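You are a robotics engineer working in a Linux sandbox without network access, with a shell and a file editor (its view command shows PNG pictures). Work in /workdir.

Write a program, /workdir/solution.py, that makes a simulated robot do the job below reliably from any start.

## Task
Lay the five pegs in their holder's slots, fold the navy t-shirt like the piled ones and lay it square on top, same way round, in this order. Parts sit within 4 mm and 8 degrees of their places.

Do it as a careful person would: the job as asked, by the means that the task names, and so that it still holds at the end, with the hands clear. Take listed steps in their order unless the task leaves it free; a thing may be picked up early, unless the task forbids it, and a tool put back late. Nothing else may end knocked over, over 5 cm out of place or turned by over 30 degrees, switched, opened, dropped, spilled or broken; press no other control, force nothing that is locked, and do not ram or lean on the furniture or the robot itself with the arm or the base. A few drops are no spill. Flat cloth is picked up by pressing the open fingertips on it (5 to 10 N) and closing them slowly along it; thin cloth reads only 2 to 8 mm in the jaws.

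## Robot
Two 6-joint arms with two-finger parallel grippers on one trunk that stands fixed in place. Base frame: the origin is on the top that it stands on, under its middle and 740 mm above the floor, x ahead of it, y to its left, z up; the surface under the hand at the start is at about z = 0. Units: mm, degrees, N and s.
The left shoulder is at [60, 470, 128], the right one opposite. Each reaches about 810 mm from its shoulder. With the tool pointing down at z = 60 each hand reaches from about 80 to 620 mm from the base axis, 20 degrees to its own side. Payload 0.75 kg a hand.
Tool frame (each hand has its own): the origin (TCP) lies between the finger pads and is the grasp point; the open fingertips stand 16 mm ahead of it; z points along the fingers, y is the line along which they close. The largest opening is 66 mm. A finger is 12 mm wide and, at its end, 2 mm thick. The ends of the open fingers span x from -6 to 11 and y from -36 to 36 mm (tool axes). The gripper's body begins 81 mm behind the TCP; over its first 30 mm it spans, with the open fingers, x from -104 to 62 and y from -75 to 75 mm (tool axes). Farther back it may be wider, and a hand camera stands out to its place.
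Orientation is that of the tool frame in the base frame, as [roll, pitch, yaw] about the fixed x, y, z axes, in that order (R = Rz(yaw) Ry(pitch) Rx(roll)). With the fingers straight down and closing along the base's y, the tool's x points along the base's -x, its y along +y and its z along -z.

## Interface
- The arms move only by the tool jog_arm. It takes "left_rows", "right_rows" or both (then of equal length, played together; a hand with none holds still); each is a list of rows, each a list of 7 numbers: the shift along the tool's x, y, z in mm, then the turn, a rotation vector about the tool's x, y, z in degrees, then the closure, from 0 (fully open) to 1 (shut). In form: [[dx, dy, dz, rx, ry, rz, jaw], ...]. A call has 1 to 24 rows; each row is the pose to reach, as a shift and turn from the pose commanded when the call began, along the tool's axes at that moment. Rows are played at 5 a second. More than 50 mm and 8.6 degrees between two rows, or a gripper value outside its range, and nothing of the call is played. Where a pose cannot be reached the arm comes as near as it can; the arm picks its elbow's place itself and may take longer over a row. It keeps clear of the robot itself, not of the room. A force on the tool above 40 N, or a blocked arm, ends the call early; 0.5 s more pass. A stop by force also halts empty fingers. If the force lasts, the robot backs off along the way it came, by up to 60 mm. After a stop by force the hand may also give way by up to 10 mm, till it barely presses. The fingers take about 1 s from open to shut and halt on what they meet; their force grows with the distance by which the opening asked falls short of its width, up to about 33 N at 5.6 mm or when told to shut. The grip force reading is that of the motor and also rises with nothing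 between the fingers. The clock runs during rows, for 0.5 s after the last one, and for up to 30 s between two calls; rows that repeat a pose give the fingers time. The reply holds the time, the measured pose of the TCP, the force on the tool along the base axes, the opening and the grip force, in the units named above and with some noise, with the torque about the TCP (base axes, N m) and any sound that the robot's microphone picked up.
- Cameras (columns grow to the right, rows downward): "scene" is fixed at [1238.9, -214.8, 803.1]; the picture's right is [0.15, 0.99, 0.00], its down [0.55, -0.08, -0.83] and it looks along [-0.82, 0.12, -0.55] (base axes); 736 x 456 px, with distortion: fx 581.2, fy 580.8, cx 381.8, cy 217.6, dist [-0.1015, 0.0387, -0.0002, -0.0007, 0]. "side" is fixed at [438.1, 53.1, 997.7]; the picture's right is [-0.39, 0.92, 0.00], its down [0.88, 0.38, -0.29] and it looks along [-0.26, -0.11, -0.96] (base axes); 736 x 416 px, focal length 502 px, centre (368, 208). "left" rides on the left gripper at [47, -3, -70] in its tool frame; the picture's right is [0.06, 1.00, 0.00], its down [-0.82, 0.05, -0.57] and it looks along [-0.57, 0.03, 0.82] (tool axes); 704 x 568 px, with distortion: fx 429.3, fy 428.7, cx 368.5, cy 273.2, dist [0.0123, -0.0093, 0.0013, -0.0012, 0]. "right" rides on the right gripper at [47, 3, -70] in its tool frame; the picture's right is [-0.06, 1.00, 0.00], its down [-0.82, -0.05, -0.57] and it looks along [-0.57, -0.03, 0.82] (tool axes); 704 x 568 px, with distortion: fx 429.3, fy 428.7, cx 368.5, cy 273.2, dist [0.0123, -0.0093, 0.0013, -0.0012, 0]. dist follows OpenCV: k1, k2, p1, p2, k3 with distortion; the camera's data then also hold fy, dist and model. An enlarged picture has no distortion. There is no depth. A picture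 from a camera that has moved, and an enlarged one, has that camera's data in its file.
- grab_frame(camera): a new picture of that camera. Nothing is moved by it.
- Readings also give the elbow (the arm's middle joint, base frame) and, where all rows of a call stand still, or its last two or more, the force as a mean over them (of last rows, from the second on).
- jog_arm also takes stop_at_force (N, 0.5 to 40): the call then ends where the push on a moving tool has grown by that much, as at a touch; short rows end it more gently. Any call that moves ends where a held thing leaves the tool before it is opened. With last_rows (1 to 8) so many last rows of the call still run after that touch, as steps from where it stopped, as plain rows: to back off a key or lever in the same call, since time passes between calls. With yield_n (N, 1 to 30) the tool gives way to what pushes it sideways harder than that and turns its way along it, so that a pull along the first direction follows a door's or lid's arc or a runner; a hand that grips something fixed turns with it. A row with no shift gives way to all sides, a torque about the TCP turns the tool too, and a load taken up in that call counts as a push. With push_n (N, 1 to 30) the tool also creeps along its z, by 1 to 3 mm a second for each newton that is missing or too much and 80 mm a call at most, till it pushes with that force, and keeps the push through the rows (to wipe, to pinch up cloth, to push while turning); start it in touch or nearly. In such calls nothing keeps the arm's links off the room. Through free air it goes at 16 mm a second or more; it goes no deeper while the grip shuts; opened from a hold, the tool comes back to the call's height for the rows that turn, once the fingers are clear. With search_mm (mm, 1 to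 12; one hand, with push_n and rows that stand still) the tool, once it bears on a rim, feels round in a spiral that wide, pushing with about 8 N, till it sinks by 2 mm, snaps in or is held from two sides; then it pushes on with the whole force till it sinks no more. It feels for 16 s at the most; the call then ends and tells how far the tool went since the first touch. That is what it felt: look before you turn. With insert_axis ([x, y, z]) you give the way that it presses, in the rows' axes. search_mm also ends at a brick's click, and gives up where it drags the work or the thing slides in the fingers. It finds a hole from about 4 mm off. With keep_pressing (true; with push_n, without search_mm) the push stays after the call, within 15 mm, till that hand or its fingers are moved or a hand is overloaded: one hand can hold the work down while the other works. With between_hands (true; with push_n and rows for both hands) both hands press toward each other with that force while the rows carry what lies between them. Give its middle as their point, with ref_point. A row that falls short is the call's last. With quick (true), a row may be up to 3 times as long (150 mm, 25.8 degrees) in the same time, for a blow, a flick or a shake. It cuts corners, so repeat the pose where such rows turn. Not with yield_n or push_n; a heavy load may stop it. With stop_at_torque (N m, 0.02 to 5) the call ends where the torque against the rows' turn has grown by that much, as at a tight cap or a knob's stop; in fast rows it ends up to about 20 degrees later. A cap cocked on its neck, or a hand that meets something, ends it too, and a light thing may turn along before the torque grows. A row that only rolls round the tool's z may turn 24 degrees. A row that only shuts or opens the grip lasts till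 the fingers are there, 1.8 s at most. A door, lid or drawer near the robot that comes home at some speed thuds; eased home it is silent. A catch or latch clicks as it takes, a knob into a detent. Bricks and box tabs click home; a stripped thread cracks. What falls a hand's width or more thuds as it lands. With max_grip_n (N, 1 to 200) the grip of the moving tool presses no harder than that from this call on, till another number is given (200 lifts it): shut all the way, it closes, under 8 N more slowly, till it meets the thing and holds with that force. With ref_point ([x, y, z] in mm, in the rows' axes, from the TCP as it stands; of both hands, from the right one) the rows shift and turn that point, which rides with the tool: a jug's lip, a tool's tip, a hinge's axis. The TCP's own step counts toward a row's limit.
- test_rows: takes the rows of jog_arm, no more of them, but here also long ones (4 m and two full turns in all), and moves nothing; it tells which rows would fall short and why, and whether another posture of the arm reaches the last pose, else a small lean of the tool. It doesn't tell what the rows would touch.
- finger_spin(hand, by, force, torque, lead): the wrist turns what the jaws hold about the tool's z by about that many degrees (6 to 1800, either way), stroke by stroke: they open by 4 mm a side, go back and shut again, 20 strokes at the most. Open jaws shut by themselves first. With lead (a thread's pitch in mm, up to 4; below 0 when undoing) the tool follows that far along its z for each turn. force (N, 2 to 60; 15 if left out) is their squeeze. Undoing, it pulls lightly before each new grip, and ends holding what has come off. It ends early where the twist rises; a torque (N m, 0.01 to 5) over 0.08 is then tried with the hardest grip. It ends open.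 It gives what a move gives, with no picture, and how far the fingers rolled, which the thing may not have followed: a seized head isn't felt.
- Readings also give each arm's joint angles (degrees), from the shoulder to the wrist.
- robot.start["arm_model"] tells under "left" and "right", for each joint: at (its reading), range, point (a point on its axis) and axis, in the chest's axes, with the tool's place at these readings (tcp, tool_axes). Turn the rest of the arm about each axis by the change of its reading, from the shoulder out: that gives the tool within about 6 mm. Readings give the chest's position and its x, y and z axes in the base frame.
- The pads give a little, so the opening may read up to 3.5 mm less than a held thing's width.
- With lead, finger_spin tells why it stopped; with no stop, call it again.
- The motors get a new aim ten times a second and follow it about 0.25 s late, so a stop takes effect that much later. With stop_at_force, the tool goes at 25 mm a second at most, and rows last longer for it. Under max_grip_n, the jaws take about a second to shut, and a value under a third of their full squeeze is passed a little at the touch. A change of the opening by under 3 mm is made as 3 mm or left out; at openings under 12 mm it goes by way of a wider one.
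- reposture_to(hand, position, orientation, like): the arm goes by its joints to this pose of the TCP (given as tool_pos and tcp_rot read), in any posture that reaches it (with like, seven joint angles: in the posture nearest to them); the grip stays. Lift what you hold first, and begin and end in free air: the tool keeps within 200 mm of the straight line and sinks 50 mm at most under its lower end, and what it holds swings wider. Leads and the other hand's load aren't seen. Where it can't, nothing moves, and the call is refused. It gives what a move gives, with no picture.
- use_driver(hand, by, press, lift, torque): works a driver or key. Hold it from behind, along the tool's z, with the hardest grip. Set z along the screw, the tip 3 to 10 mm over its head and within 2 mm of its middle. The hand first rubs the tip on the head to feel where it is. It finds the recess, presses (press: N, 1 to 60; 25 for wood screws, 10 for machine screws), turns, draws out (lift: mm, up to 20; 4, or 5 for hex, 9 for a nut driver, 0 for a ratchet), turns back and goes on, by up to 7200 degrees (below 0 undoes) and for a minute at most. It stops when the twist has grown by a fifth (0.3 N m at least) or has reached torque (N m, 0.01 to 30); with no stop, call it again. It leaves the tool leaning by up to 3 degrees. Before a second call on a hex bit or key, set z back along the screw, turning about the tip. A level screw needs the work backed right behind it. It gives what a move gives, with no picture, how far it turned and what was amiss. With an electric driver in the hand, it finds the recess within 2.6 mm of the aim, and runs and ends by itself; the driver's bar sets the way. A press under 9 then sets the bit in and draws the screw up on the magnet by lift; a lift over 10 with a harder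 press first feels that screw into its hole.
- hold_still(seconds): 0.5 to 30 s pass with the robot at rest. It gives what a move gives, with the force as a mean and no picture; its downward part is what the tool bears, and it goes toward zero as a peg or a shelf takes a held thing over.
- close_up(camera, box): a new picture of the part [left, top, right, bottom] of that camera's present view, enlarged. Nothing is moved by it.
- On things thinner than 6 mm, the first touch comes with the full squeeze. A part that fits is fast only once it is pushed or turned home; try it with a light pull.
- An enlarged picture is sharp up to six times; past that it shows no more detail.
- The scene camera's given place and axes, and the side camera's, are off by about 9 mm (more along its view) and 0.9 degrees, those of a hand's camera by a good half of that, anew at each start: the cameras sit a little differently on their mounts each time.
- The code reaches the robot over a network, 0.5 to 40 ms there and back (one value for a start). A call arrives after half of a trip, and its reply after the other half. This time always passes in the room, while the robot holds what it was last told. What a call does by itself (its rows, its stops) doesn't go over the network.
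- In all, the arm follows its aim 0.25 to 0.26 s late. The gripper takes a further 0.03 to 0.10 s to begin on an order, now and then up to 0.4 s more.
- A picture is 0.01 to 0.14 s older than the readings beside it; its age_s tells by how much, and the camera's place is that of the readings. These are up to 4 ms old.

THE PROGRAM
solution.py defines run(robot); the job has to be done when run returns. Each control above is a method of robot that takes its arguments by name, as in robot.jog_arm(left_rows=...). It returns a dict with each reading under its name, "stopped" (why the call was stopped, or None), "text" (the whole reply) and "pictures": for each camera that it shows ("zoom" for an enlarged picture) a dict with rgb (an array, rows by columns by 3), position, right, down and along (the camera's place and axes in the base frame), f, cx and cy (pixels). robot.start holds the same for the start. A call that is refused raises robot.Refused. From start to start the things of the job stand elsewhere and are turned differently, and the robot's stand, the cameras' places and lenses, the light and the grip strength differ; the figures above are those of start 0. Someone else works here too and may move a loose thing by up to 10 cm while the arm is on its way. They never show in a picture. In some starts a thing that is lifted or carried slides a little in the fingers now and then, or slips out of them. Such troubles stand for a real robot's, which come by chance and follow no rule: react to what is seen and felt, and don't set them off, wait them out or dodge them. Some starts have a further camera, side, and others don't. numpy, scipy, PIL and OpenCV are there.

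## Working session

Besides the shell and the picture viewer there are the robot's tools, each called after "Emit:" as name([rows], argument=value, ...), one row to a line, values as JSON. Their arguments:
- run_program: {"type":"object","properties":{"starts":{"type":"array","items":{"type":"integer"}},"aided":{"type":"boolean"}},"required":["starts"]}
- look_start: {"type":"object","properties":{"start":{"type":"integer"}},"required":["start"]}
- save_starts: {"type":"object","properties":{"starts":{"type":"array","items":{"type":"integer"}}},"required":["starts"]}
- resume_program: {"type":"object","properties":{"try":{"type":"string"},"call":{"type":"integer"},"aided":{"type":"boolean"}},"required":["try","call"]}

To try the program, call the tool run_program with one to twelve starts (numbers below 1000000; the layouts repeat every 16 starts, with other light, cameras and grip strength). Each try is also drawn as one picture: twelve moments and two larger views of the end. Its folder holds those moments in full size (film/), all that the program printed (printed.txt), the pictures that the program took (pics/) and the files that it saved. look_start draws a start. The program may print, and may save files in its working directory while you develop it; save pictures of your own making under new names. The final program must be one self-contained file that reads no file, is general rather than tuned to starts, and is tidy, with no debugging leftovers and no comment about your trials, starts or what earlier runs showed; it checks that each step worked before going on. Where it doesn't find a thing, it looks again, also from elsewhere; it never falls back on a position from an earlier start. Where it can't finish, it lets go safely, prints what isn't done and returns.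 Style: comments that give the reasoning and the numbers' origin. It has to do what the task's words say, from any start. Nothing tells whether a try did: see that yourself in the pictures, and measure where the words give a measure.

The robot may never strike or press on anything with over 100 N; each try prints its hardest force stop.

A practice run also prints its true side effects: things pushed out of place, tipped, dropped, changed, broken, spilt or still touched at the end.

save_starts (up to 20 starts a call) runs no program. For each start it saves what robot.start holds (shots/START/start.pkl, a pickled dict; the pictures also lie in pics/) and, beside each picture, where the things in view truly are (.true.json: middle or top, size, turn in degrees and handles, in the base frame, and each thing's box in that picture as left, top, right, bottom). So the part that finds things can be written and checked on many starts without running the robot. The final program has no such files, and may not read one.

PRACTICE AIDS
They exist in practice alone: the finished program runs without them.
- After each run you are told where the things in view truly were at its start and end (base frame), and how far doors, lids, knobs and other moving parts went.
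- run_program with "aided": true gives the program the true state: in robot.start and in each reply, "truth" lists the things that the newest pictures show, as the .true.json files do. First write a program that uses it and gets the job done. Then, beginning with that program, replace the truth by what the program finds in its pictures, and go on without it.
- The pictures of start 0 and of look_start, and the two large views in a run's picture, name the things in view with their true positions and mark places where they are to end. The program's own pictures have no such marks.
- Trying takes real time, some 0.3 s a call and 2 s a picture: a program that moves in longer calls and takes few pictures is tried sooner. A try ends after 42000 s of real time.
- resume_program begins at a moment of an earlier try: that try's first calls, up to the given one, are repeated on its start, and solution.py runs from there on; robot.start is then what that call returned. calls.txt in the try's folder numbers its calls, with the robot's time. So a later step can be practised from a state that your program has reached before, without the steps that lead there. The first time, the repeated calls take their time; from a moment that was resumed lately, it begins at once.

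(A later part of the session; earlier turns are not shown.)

View /workdir/v/m.png

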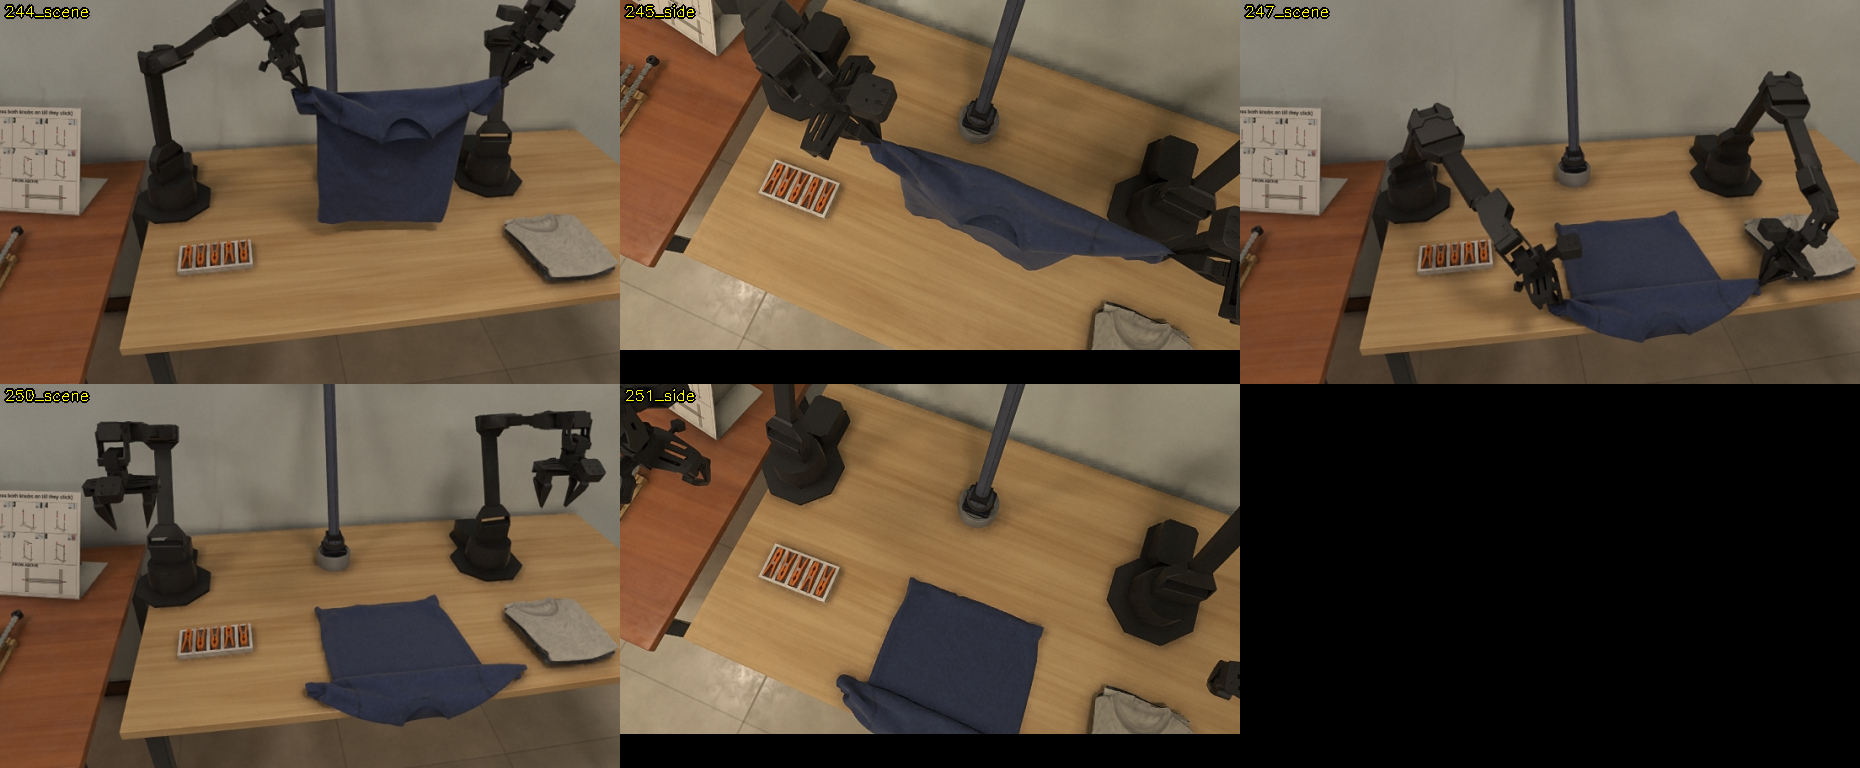

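```bash
cd /workdir && ls src exp tools && wc -l src/*
```

```text
exp:
c1.py
e1.py
e10.py
e11.py
e12.py
e13.py
e14.py
e15.py
e16.py
e17.py
e18.py
e2.py
e3.py
e4.py
e5.py
e6.py
e7.py
e8.py
e9.py
f1.py
f2.py
lc.py
m1.py
r.py
x_base.py

src:
10_geometry.py
20_arm.py
30_sight.py
40_calibration.py
50_pegs.py
60_cloth_sight.py
70_slide.py
80_shirt.py
90_run.py
dev.py

tools:
build.py
cal1.py
cal2.py
cal3.py
fing.py
fit_sag.py
hangs.py
last.sh
lg.sh
lib.py
mont.py
ortho.py
pic.py
see.sh
show.sh
t_chart.py
t_col.py
t_col2.py
t_find.py
t_hang.py
t_pile.py
t_seated.py
t_slide.py
top.py
    89 src/10_geometry.py
   297 src/20_arm.py
   373 src/30_sight.py
   241 src/40_calibration.py
   364 src/50_pegs.py
   129 src/60_cloth_sight.py
   202 src/70_slide.py
   420 src/80_shirt.py
    22 src/90_run.py
    99 src/dev.py
  2236 total
```

```bash
cd /workdir && cat src/80_shirt.py
```

```text
# --------------------------------------------------------------------- shirt

def cloth_grip(arm, place, yaw, opening, lean=24, z=0.0):
    """The step for a pinch. Leaning fingers raise a thicker ridge than upright ones."""
    for angle in sorted(range(-20, 52, 2), key=lambda angle: abs(angle - lean)):
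        if all(arm.reaches(tool_pose(at_height(place, z + above), yaw, angle * toward(yaw)))
               for above in (-8, 40)):
            return step(at_height(place, z), yaw, angle * toward(yaw), opening)
    raise Setback(f"the {arm.name} hand cannot reach the shirt")


def arch(start, end, height, z_end, legs=6):
    """Steps along a half ellipse between two places, which turns a flap of cloth over."""
    turns = np.linspace(0, np.pi, legs + 1)[1:]
    return [step(at_height(start[:2] + (end[:2] - start[:2]) * (1 - np.cos(turn)) / 2,
                           max(height * np.sin(turn), z_end))) for turn in turns]


class ClothHands:
    """Pinching, carrying and letting go of cloth."""

    def __init__(self, cell):
        self.cell, self.hands, self.eyes = cell, cell.hands, cell.eyes

    def look_from(self, steps, z=4.0):
        """A chart from these hands' cameras; the scene camera fills in what they miss."""
        self.hands.move({arm: [self.cell.rise_step(arm, 90), pose_step, step(rows=2)]
                         for arm, pose_step in steps.items()}, stride=46)
        return Chart([self.eyes.look(name) for name in [arm.name for arm in steps] + ["scene"]], z)

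    def survey_step(self, arm):
        return step((335, arm.side * 225, 360), -90 * arm.side, (0, 0), FULL_OPENING)

    def survey(self, z=4.0):
        """The middle of the table, each side edge of the shirt from the hand that faces it."""
        return self.look_from({arm: self.survey_step(arm) for arm in self.hands.both}, z)

    def pinch(self, grips, least=1.5):
        """Press the open fingertips on the cloth and close them; True once all hold some.

        One layer reads 2 mm in the jaws, and less than that slips out.
        """
        high = 60
        for _ in range(3):
            def above(height):
                return {arm: dict(grip, tip=grip["tip"] + (0, 0, height))
                        for arm, grip in grips.items()}
            self.hands.move({arm: [self.cell.rise_step(arm, high), above(high)[arm], above(16)[arm]]
                             for arm in grips}, stride=46)
            self.hands.move({arm: [pose_step] for arm, pose_step in above(7).items()})
            # Closing by 10 mm a row is slow enough to gather the cloth.
            rows = np.ceil((max(grip["opening"] for grip in grips.values()) - 16) / 10.5)
            self.hands.press({arm: [step(rows=2), step(opening=16, rows=rows)] for arm in grips}, 7)
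            self.hands.move({arm: [step(opening=0, rows=2)] for arm in grips})
            log("  pinch", [(arm.name, arm.width, arm.tip, arm.tip[:2] - grip["tip"][:2], round(norm(grip["lean"]))) for arm, grip in grips.items()])  #dev
            grips = {arm: dict(grip, opening=min(grip["opening"] + 6, 60))
                     for arm, grip in grips.items() if arm.width < least}
            if not grips:
                return True
            self.hands.move({arm: [step(arm.aim["tip"] + (0, 0, 6), opening=grip["opening"], rows=3)]
                             for arm, grip in grips.items()})
            high = 30
        return False

    def take_corners(self, corners):
        """Pinch corners, given for each hand as (rough place, its heading, the hand's yaw).

        Returns how far from its corner each hand holds the cloth.
        """
        bites = {}
        for _ in range(5):
            chart = self.look_from({arm: self.over_corner(arm, place, yaw)
                                    for arm, (place, _, yaw) in corners.items()})
            grips = {}
            for arm, (place, way, yaw) in corners.items():
                found = utmost(chart.cloth(), way)
                log("  corner", arm.name, place, found, truth_shirt())  #dev
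                if norm(found - place) < 60:  # or else it is looked at again from nearer
                    grips[arm] = cloth_grip(arm, *chart.grip_near(found, yaw, 46), 46)
                corners[arm] = (found, way, yaw)
            if len(grips) == len(corners):
                self.pinch(grips)
                bites.update({arm: norm(arm.tip[:2] - corners.pop(arm)[0])
                              for arm in grips if self.holds(arm)})
            if not corners:
                return bites
        raise Setback("a corner of the shirt cannot be picked up")

    def over_corner(self, arm, place, yaw):
        target = place + 25 * toward(yaw)
        for distance in (170, 230, 300):
            pose_step = vantage(arm, target, distance, wrap(yaw - arm.bearing(target)))
            if pose_step:
                return pose_step
        return step(at_height(place, 170), yaw, (0, 0), FULL_OPENING)

    def holds(self, arm):
        return arm.aim["opening"] < 1 and arm.width > 0.6

    def carry(self, paths, stride=40.0):
        """Move with the cloth, and make sure that it comes along."""
        if not (self.hands.move(paths, stride) and all(map(self.holds, paths))):
            raise Setback("the shirt slipped out of the fingers")

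    def lay(self, paths, stride=40.0):
        """The same for a path that ends on the table, where a slip does no harm."""
        if not self.hands.move(paths, stride) and any(
                norm(arm.tip - path[-1]["tip"]) > 60 for arm, path in paths.items()):
            raise Setback("the shirt slipped out of the fingers")

    def release(self, *arms, sweep=(0, 0, 0)):
        """Open the fingers, brush the pinched ridge over by sweep, and rise."""
        self.hands.move({arm: [step(opening=30 if any(sweep) else 44, rows=3),
                               step(arm.aim["tip"] + sweep, rows=3 if any(sweep) else 1),
                               step(arm.aim["tip"] + sweep + (0, 0, 70))] for arm in arms})

    def abreast(self, pose, span, *legs):
        """Paths for both hands, facing each other across a pose's x axis.

        Each leg is (x, z) in that pose, and how far the fingers lean toward each other.
        """
        return {arm: [step(carry(pose, (x, arm.side * span / 2, z)), yaw_of(pose) - 90 * arm.side,
                           -arm.side * lean * pose[:2, 1]) for x, z, lean in legs]
                for arm in self.hands.both}


class ShirtJob:
    """Spreads the shirt face down midway between the arms, folds it and stacks it.

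    Cloth keeps its shape only between two hands, and the pile lies where only the left
    one reaches. So the pile is slid nearer for the stacking, and slid back afterwards.
    """

    HEM_X = 95.0  # the hem then clears the pole's foot, and the collar is still on the table
    HALF_WIDTH, LENGTH = 104.0, 238.0  # of a piled shirt
    CLEAR = 297.0  # a sleeve reaches 260 mm from the middle

    def __init__(self, cell, holder_pose):
        self.cell, self.hands, self.cloth = cell, cell.hands, ClothHands(cell)
        self.left, self.right = cell.left, cell.right
        self.chart = self.cloth.survey()
        table = self.chart.table()
        self.front = Chart.PLACES[table][:, 0].max()
        log("table", self.front, Chart.PLACES[table][:, 1].min())  #dev
        self.pile = Pile(cell, table)
        self.holder = None if holder_pose is None else Holder(cell, table, holder_pose)
        self.frame = None  # of the spread shirt, as for SHIRT_OUTLINE

    def run(self):
        """True once a look shows the folded shirt square on the pile."""
        for way in (-90, -90, -135, -45, -90):
            try:
                self.make_room()
                dev_stage(self, "room")  #dev
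                self.spread(way)
                dev_stage(self, "spread")  #dev
                self.fold_sides()
                dev_stage(self, "sides")  #dev
                self.fold_in_half()
                dev_stage(self, "half")  #dev
                self.fetch_pile()
                dev_stage(self, "fetch")  #dev
                self.stack()
                dev_stage(self, "stack")  #dev
                return True
            except Setback as setback:
                print("Shirt:", setback)
                self.put_down()
                if dev_stage(self, "bad"): return False  #dev
                self.chart = self.cloth.survey()
        return False

    def put_down(self):
        """Lay down what is still held, well away from the table's edge and from the pile."""
        holding = [arm for arm in self.hands.both if self.cloth.holds(arm)]
        for arm in self.hands.both:
            if arm not in holding:
                self.cloth.release(arm)
                self.cell.rest(arm)
        if holding:
            spots = {arm: (340, 110 * arm.side * (len(holding) - 1)) for arm in holding}
            self.hands.move({arm: [self.cell.rise_step(arm, 200), step(at_height(spot, 280)),
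                                   step(at_height(spot, 70))] for arm, spot in spots.items()})
            self.cloth.release(*holding)

    def make_room(self):
        if self.holder:
            self.cell.rest(self.left)
            self.holder.slide(lambda corners: corners.imag.max(-1) + self.CLEAR, self.chart.shirt)
        self.pile.locate()
        self.cell.rest(self.left)

    # ---- spreading

    def spread(self, way):
        """Lay the shirt flat, beginning with the corner that lies farthest along a heading.

        That corner and the one that hangs lowest from it span a diagonal. Laid down from
        there, the shirt shows the other sleeve, which then takes the hem corner's turn.
        """
        bites = self.cloth.take_corners({self.right: (utmost(self.chart.cloth(), way), way, way + 180)})
        self.trail()
        free, corner = self.left, (np.array([330.0, 30]), 90, -90)
        for regrips in range(5):
            bites.update(self.cloth.take_corners({free: corner}))
            span = np.clip(528 - sum(bites.values()), 430, 485)  # 528 from cuff to cuff
            log("  span", span, bites.values())  #dev
            at_hem = self.hang_between(span)
            # Only a shirt that was lifted from lying has its collar hang on the far side.
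            if regrips and not at_hem:
                self.lay_away(span)
                return self.draw_flat()
            self.lay_back(span + 25 * bool(at_hem))
            free = at_hem or free
            self.cloth.release(free)
            corner = (np.array([460.0, 120 * free.side]), 35 * free.side, -115 * free.side)
        raise Setback("the shirt's sleeves are not to be found")

    def trail(self):
        """Hang the shirt from the right hand and trail it down; its lowest corner ends up left."""
        # It hangs some 520 mm long. A slanting descent keeps its end from curling under.
        self.cloth.carry({self.right: [
            self.cell.rise_step(self.right, 120), step((330, 60, 350), 60, (0, 0)),
            step((330, 120, 600)), step(rows=5), step((330, 120, 535)),
            step((330, -290, 330), lean=(0, 50))]}, stride=46)

        def in_the_way(corners):
            return self.CLEAR - corners.imag.min(-1)
        if in_the_way(self.pile.corners(*Slider.numbers(self.pile.pose))) > 12:
            self.pile.slide(in_the_way, Chart([self.cell.eyes.look("scene")]).shirt)

    def hang_between(self, span):
        """Stretch the shirt between the hands. Returns the hand that has a hem corner, if any."""
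        x, z = 250, 420  # the hem hangs 370 mm below the sleeves
        paths = self.cloth.abreast(np.eye(4), span, (x + 40, z, 30), (x, z, 30))
        self.cloth.carry({arm: [step(arm.tip + (0, 0, 40)), *path, step(rows=2)]
                          for arm, path in paths.items()}, stride=46)
        # From both sleeves it shows 135 thousand mm2, less while it swings; else 65 to 110.
        for _ in range(3):
            self.cloth.carry({arm: [step(rows=2)] for arm in paths})
            places = Chart([self.cell.eyes.look("scene")], 0, frame((x, 0, 0), (0, -90, 0))).cloth()
            area = (places[:, 0] < z).sum() * Chart.CELL ** 2
            log("HANG", round(area / 1e3), utmost(places, 180), truth_shirt())  #dev
            if area > 124e3:
                return None
            if area < 90e3:
                break
        # The free sleeve hangs lowest, below the hem corner of its own side.
        lowest = places[places[:, 0] < places[:, 0].min() + 30]
        return self.left if lowest[:, 1].mean() > 0 else self.right

    def lay_back(self, span):
        """Lay the hanging shirt toward the robot."""
        paths = self.cloth.abreast(np.eye(4), span, (480, 400, 40), (480, 380, 40), (170, 50, 30))
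        paths[self.left][1]["rows"] = 4
        self.cloth.carry(paths, stride=43)

    def lay_away(self, span):
        """Lay it away from the robot, hem first.

        The collar hangs 130 mm below the hands. Once it touches they come back a little,
        so that it is not tucked under. Over the table's edge it would pull the shirt off.
        """
        far = self.front - 35
        self.cloth.carry(self.cloth.abreast(np.eye(4), span, (200, 385, 30), (250, 340, 30),
                                            (far, 155, 30), (far - 10, 115, 30),
                                            (far - 48, 60, 30), (far - 62, 22, 30)))
        dev_snap("scene")  #dev
        self.cloth.release(*self.hands.both)

    def draw_flat(self):
        """Draw the shirt by its hem toward the robot, which pulls the collar up flat."""
        self.cloth.take_corners({arm: (np.array([self.front - 330, 165 * arm.side]), 135 * arm.side,
                                       -90 * arm.side) for arm in self.hands.both})
        start, end = (self.left.tip[0] + self.right.tip[0]) / 2, self.HEM_X + 32
        span = norm(self.left.tip - self.right.tip) + 6
        self.cloth.lay(self.cloth.abreast(np.eye(4), span, (start - 8, 70, 24),
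                                          ((start + end) / 2 + 10, 130, 24), (end + 3, 60, 24),
                                          (end, 12, 24)), stride=30)
        self.cloth.release(*self.hands.both)
        self.frame = flat((self.HEM_X + 473, 0), 0)
        self.check(SHIRT_OUTLINE, 4, 20, "the shirt does not lie flat")
        self.cell.view_from(self.left, vantage(self.left, placed(self.frame, (-30, 0)), 170) or self.cloth.survey_step(self.left))  #dev

    def check(self, outline, z, tolerance, complaint):
        """Find the shirt's frame anew; nine tenths of its edge have to fit this outline."""
        self.chart = self.cloth.survey(z)
        edge = self.chart.edge(self.chart.shirt, self.chart.known)
        if len(edge) < 80:
            raise Setback("the shirt is not to be seen")
        self.frame, misses = fit_outline(edge, outline, [self.frame])
        log("CHECK", self.frame[:2, 3], round(yaw_of(self.frame), 1), np.percentile(misses, [50, 80, 90, 100]), truth_shirt())  #dev
        if np.percentile(misses, 90) > tolerance:
            raise Setback(complaint)

    # ---- folding; places are in the shirt's frame

    def border(self, place, way):
        """Where the cloth ends, going from a place along a heading."""
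        places = within(self.frame @ flat(place, way), self.chart.cloth())
        along = places[np.abs(places[:, 1]) < 4, 0]
        return place + along.max(initial=0) * toward(way)

    def neck(self):
        return within(self.frame, self.chart.cloth())[:, 0].max()

    def take(self, places, yaws, opening, lean=24, z=0.0, least=1.5):
        """Pinch at each hand's place. Returns the places at which they have the cloth."""
        grips = {arm: cloth_grip(arm, placed(self.frame, place), yaw_of(self.frame) + yaw,
                                 opening, lean, z) for (arm, place), yaw in zip(places.items(), yaws)}
        if not self.cloth.pinch(grips, least):
            raise Setback("the shirt's edge cannot be picked up")
        return {arm: within(self.frame, arm.tip) for arm in places}

    def turn_in(self, arm, edge, yaw, bite, x_end, height, z_end, sweep):
        """Turn a side edge over, so that the fold runs at a piled shirt's half width.

        One finger comes down 9 mm outside the edge and the other bite inside it.
        The leaning fingertips slide some 6 mm forward as they press.
        """
        side = arm.side
        self.take({arm: edge - (0, side * (bite - 9) / 2) - 6 * toward(yaw)}, [yaw], bite + 9,
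                  least=0.8)
        end = placed(self.frame, (x_end, side * (2 * self.HALF_WIDTH + bite) - edge[1]))
        self.cloth.lay({arm: arch(arm.tip, end, height, z_end)}, stride=28)
        self.cloth.release(arm, sweep=-side * sweep * self.frame[:3, 1])
        self.hands.go(arm, self.cloth.survey_step(arm), stride=46)

    def fold_sides(self):
        """The sleeves go first, since a hem corner that is turned in drags its sleeve along."""
        for arm, z_end, sweep in ((self.right, 14, 40), (self.left, 24, 0)):
            cuff = self.border(np.array([-158.0, 0]), 90 * arm.side)
            log("  cuff", cuff)  #dev
            self.turn_in(arm, cuff, 0, 32, -160, 95, z_end, sweep)
        self.chart = self.cloth.survey()
        places = within(self.frame, self.chart.cloth())
        corners = {arm: utmost(places, 125 * arm.side) for arm in self.hands.both}
        hem = self.border(np.array([-400.0, 0]), 180)[0]
        middle = np.mean(list(corners.values()), axis=0) * (0, 1)
        log("  hem corners", corners.values(), hem, truth_shirt())  #dev
        self.frame = self.frame @ flat(middle, 0)
        for arm, corner in corners.items():
            self.turn_in(arm, corner - middle + (10, 0), 180, 26, hem + 25, 65, 14, 36)
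        strip = mirrored([(-12, 20), (0, 56), (-30, self.HALF_WIDTH), (-473, self.HALF_WIDTH)])
        self.check(strip, 9, 22, "the shirt's sides are not folded straight")

    def end_grips(self, x, inset):
        """Places on both side edges, inset from the end that lies toward the robot from x."""
        ends = {arm: self.border(np.array([x, 70.0 * arm.side]), 180) for arm in self.hands.both}
        return {arm: self.border(end + (25, 0), 90 * arm.side) - (25 - inset, 4 * arm.side)
                for arm, end in ends.items()}

    def fold_in_half(self):
        """Lay the hem over onto the collar, taut between the hands."""
        fold = self.neck() - self.LENGTH - 8  # the bend takes up 8 mm
        held = self.take(self.end_grips(-400, 20), (-90, 90), 44, lean=32)
        log("  held", held.values(), fold)  #dev
        # The cloth is mirrored from the inner finger, which came down 22 mm farther in.
        self.cloth.lay({arm: arch(arm.tip, placed(self.frame, (2 * fold - x - 22, y + 7 * arm.side)),
                                  150, 26, 8) for arm, (x, y) in held.items()}, stride=35)
        self.cloth.release(*self.hands.both, sweep=35 * self.frame[:3, 0])
        self.check(self.packet, 14, 22, "the shirt is not folded square")

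    @property
    def packet(self):
        return mirrored([(-8, 20), (0, 56), (-20, self.HALF_WIDTH), (-self.LENGTH, self.HALF_WIDTH)])

    # ---- stacking

    def out_of_reach(self, corners):
        """By how much a pile with these corners misses a place where both hands can work."""
        near, far = corners[..., 2], corners[..., 3]
        misses = (abs(far - number(self.right.shoulder)) - 735,  # the right arm's reach, leaning
                  175 - near.real,  # room for the right hand beside the pole
                  3 * (np.abs(np.angle(far - near, deg=True) + 8) - 15))
        return sum(np.maximum(miss, 0) for miss in misses)

    def fetch_pile(self):
        self.cell.rest(self.right)
        if self.pile.slide(self.out_of_reach, self.chart.shirt) > 40:
            raise Setback("the pile cannot be brought within reach of both hands")
        self.check(self.packet, 14, 22, "the shirt is not folded square")

    def stack(self):
        """Lift the packet by its fold and lay it collar first on the pile, which turns it over."""
        grips, neck = self.end_grips(-150, 14), self.neck()
        held = self.take(grips, (-90, 90), 52, lean=20, z=3, least=3)
        middle, span = np.mean(list(held.values()), axis=0), norm(self.left.tip - self.right.tip) + 6
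        length = neck - np.mean([x for x, _ in grips.values()]) + 14
        log("  held", held.values(), length, span)  #dev
        # Going toward the collar as it rises peels the packet off the table.
        lift = self.cloth.abreast(self.frame @ flat(middle, 0), span, (25, 90, 20), (90, 200, 20),
                                  (110, 280, 20), (60, 320, 20))
        # The fold ends 38 mm beyond the fingers; the collar touches with the hands at this height.
        end, touch = length / 2 - 38, Pile.TOP + length - 35
        onto = self.pile.pose @ flat((0, middle[1]), 0)
        hang = self.cloth.abreast(onto, span, (-length / 2 - 18, touch + 65, 20))
        self.cloth.carry({arm: [*lift[arm], *hang[arm], step(rows=3)] for arm in held}, stride=35)
        dev_snap("scene")  #dev
        self.cloth.lay(self.cloth.abreast(onto, span, (-length / 2 - 16, touch + 27, 20),
                                          (-length / 2 + 24, touch, 20), (end - 62, 125, 20),
                                          (end - 17, 75, 20), (end, 56, 20)), stride=28)
        self.cloth.release(*self.hands.both)
        self.pile.covered = True
        self.cell.rest(self.right)
        laid_on = self.pile.pose
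        self.pile.locate()
        places = within(laid_on, Chart([self.pile.view], Pile.TOP + 12).cloth())
        log("STACK", places.min(0), places.max(0), truth_shirt(), truth_of(self.pile))  #dev

    def tidy(self):
        """Slide back what was slid aside. Returns the names of what is not back."""
        missing = []
        for slider in filter(None, (self.pile, self.holder)):
            self.cell.rest(self.hands.other(slider.arm))
            if not slider.slide_home():
                missing.append(slider.NAME)
        return missing
```

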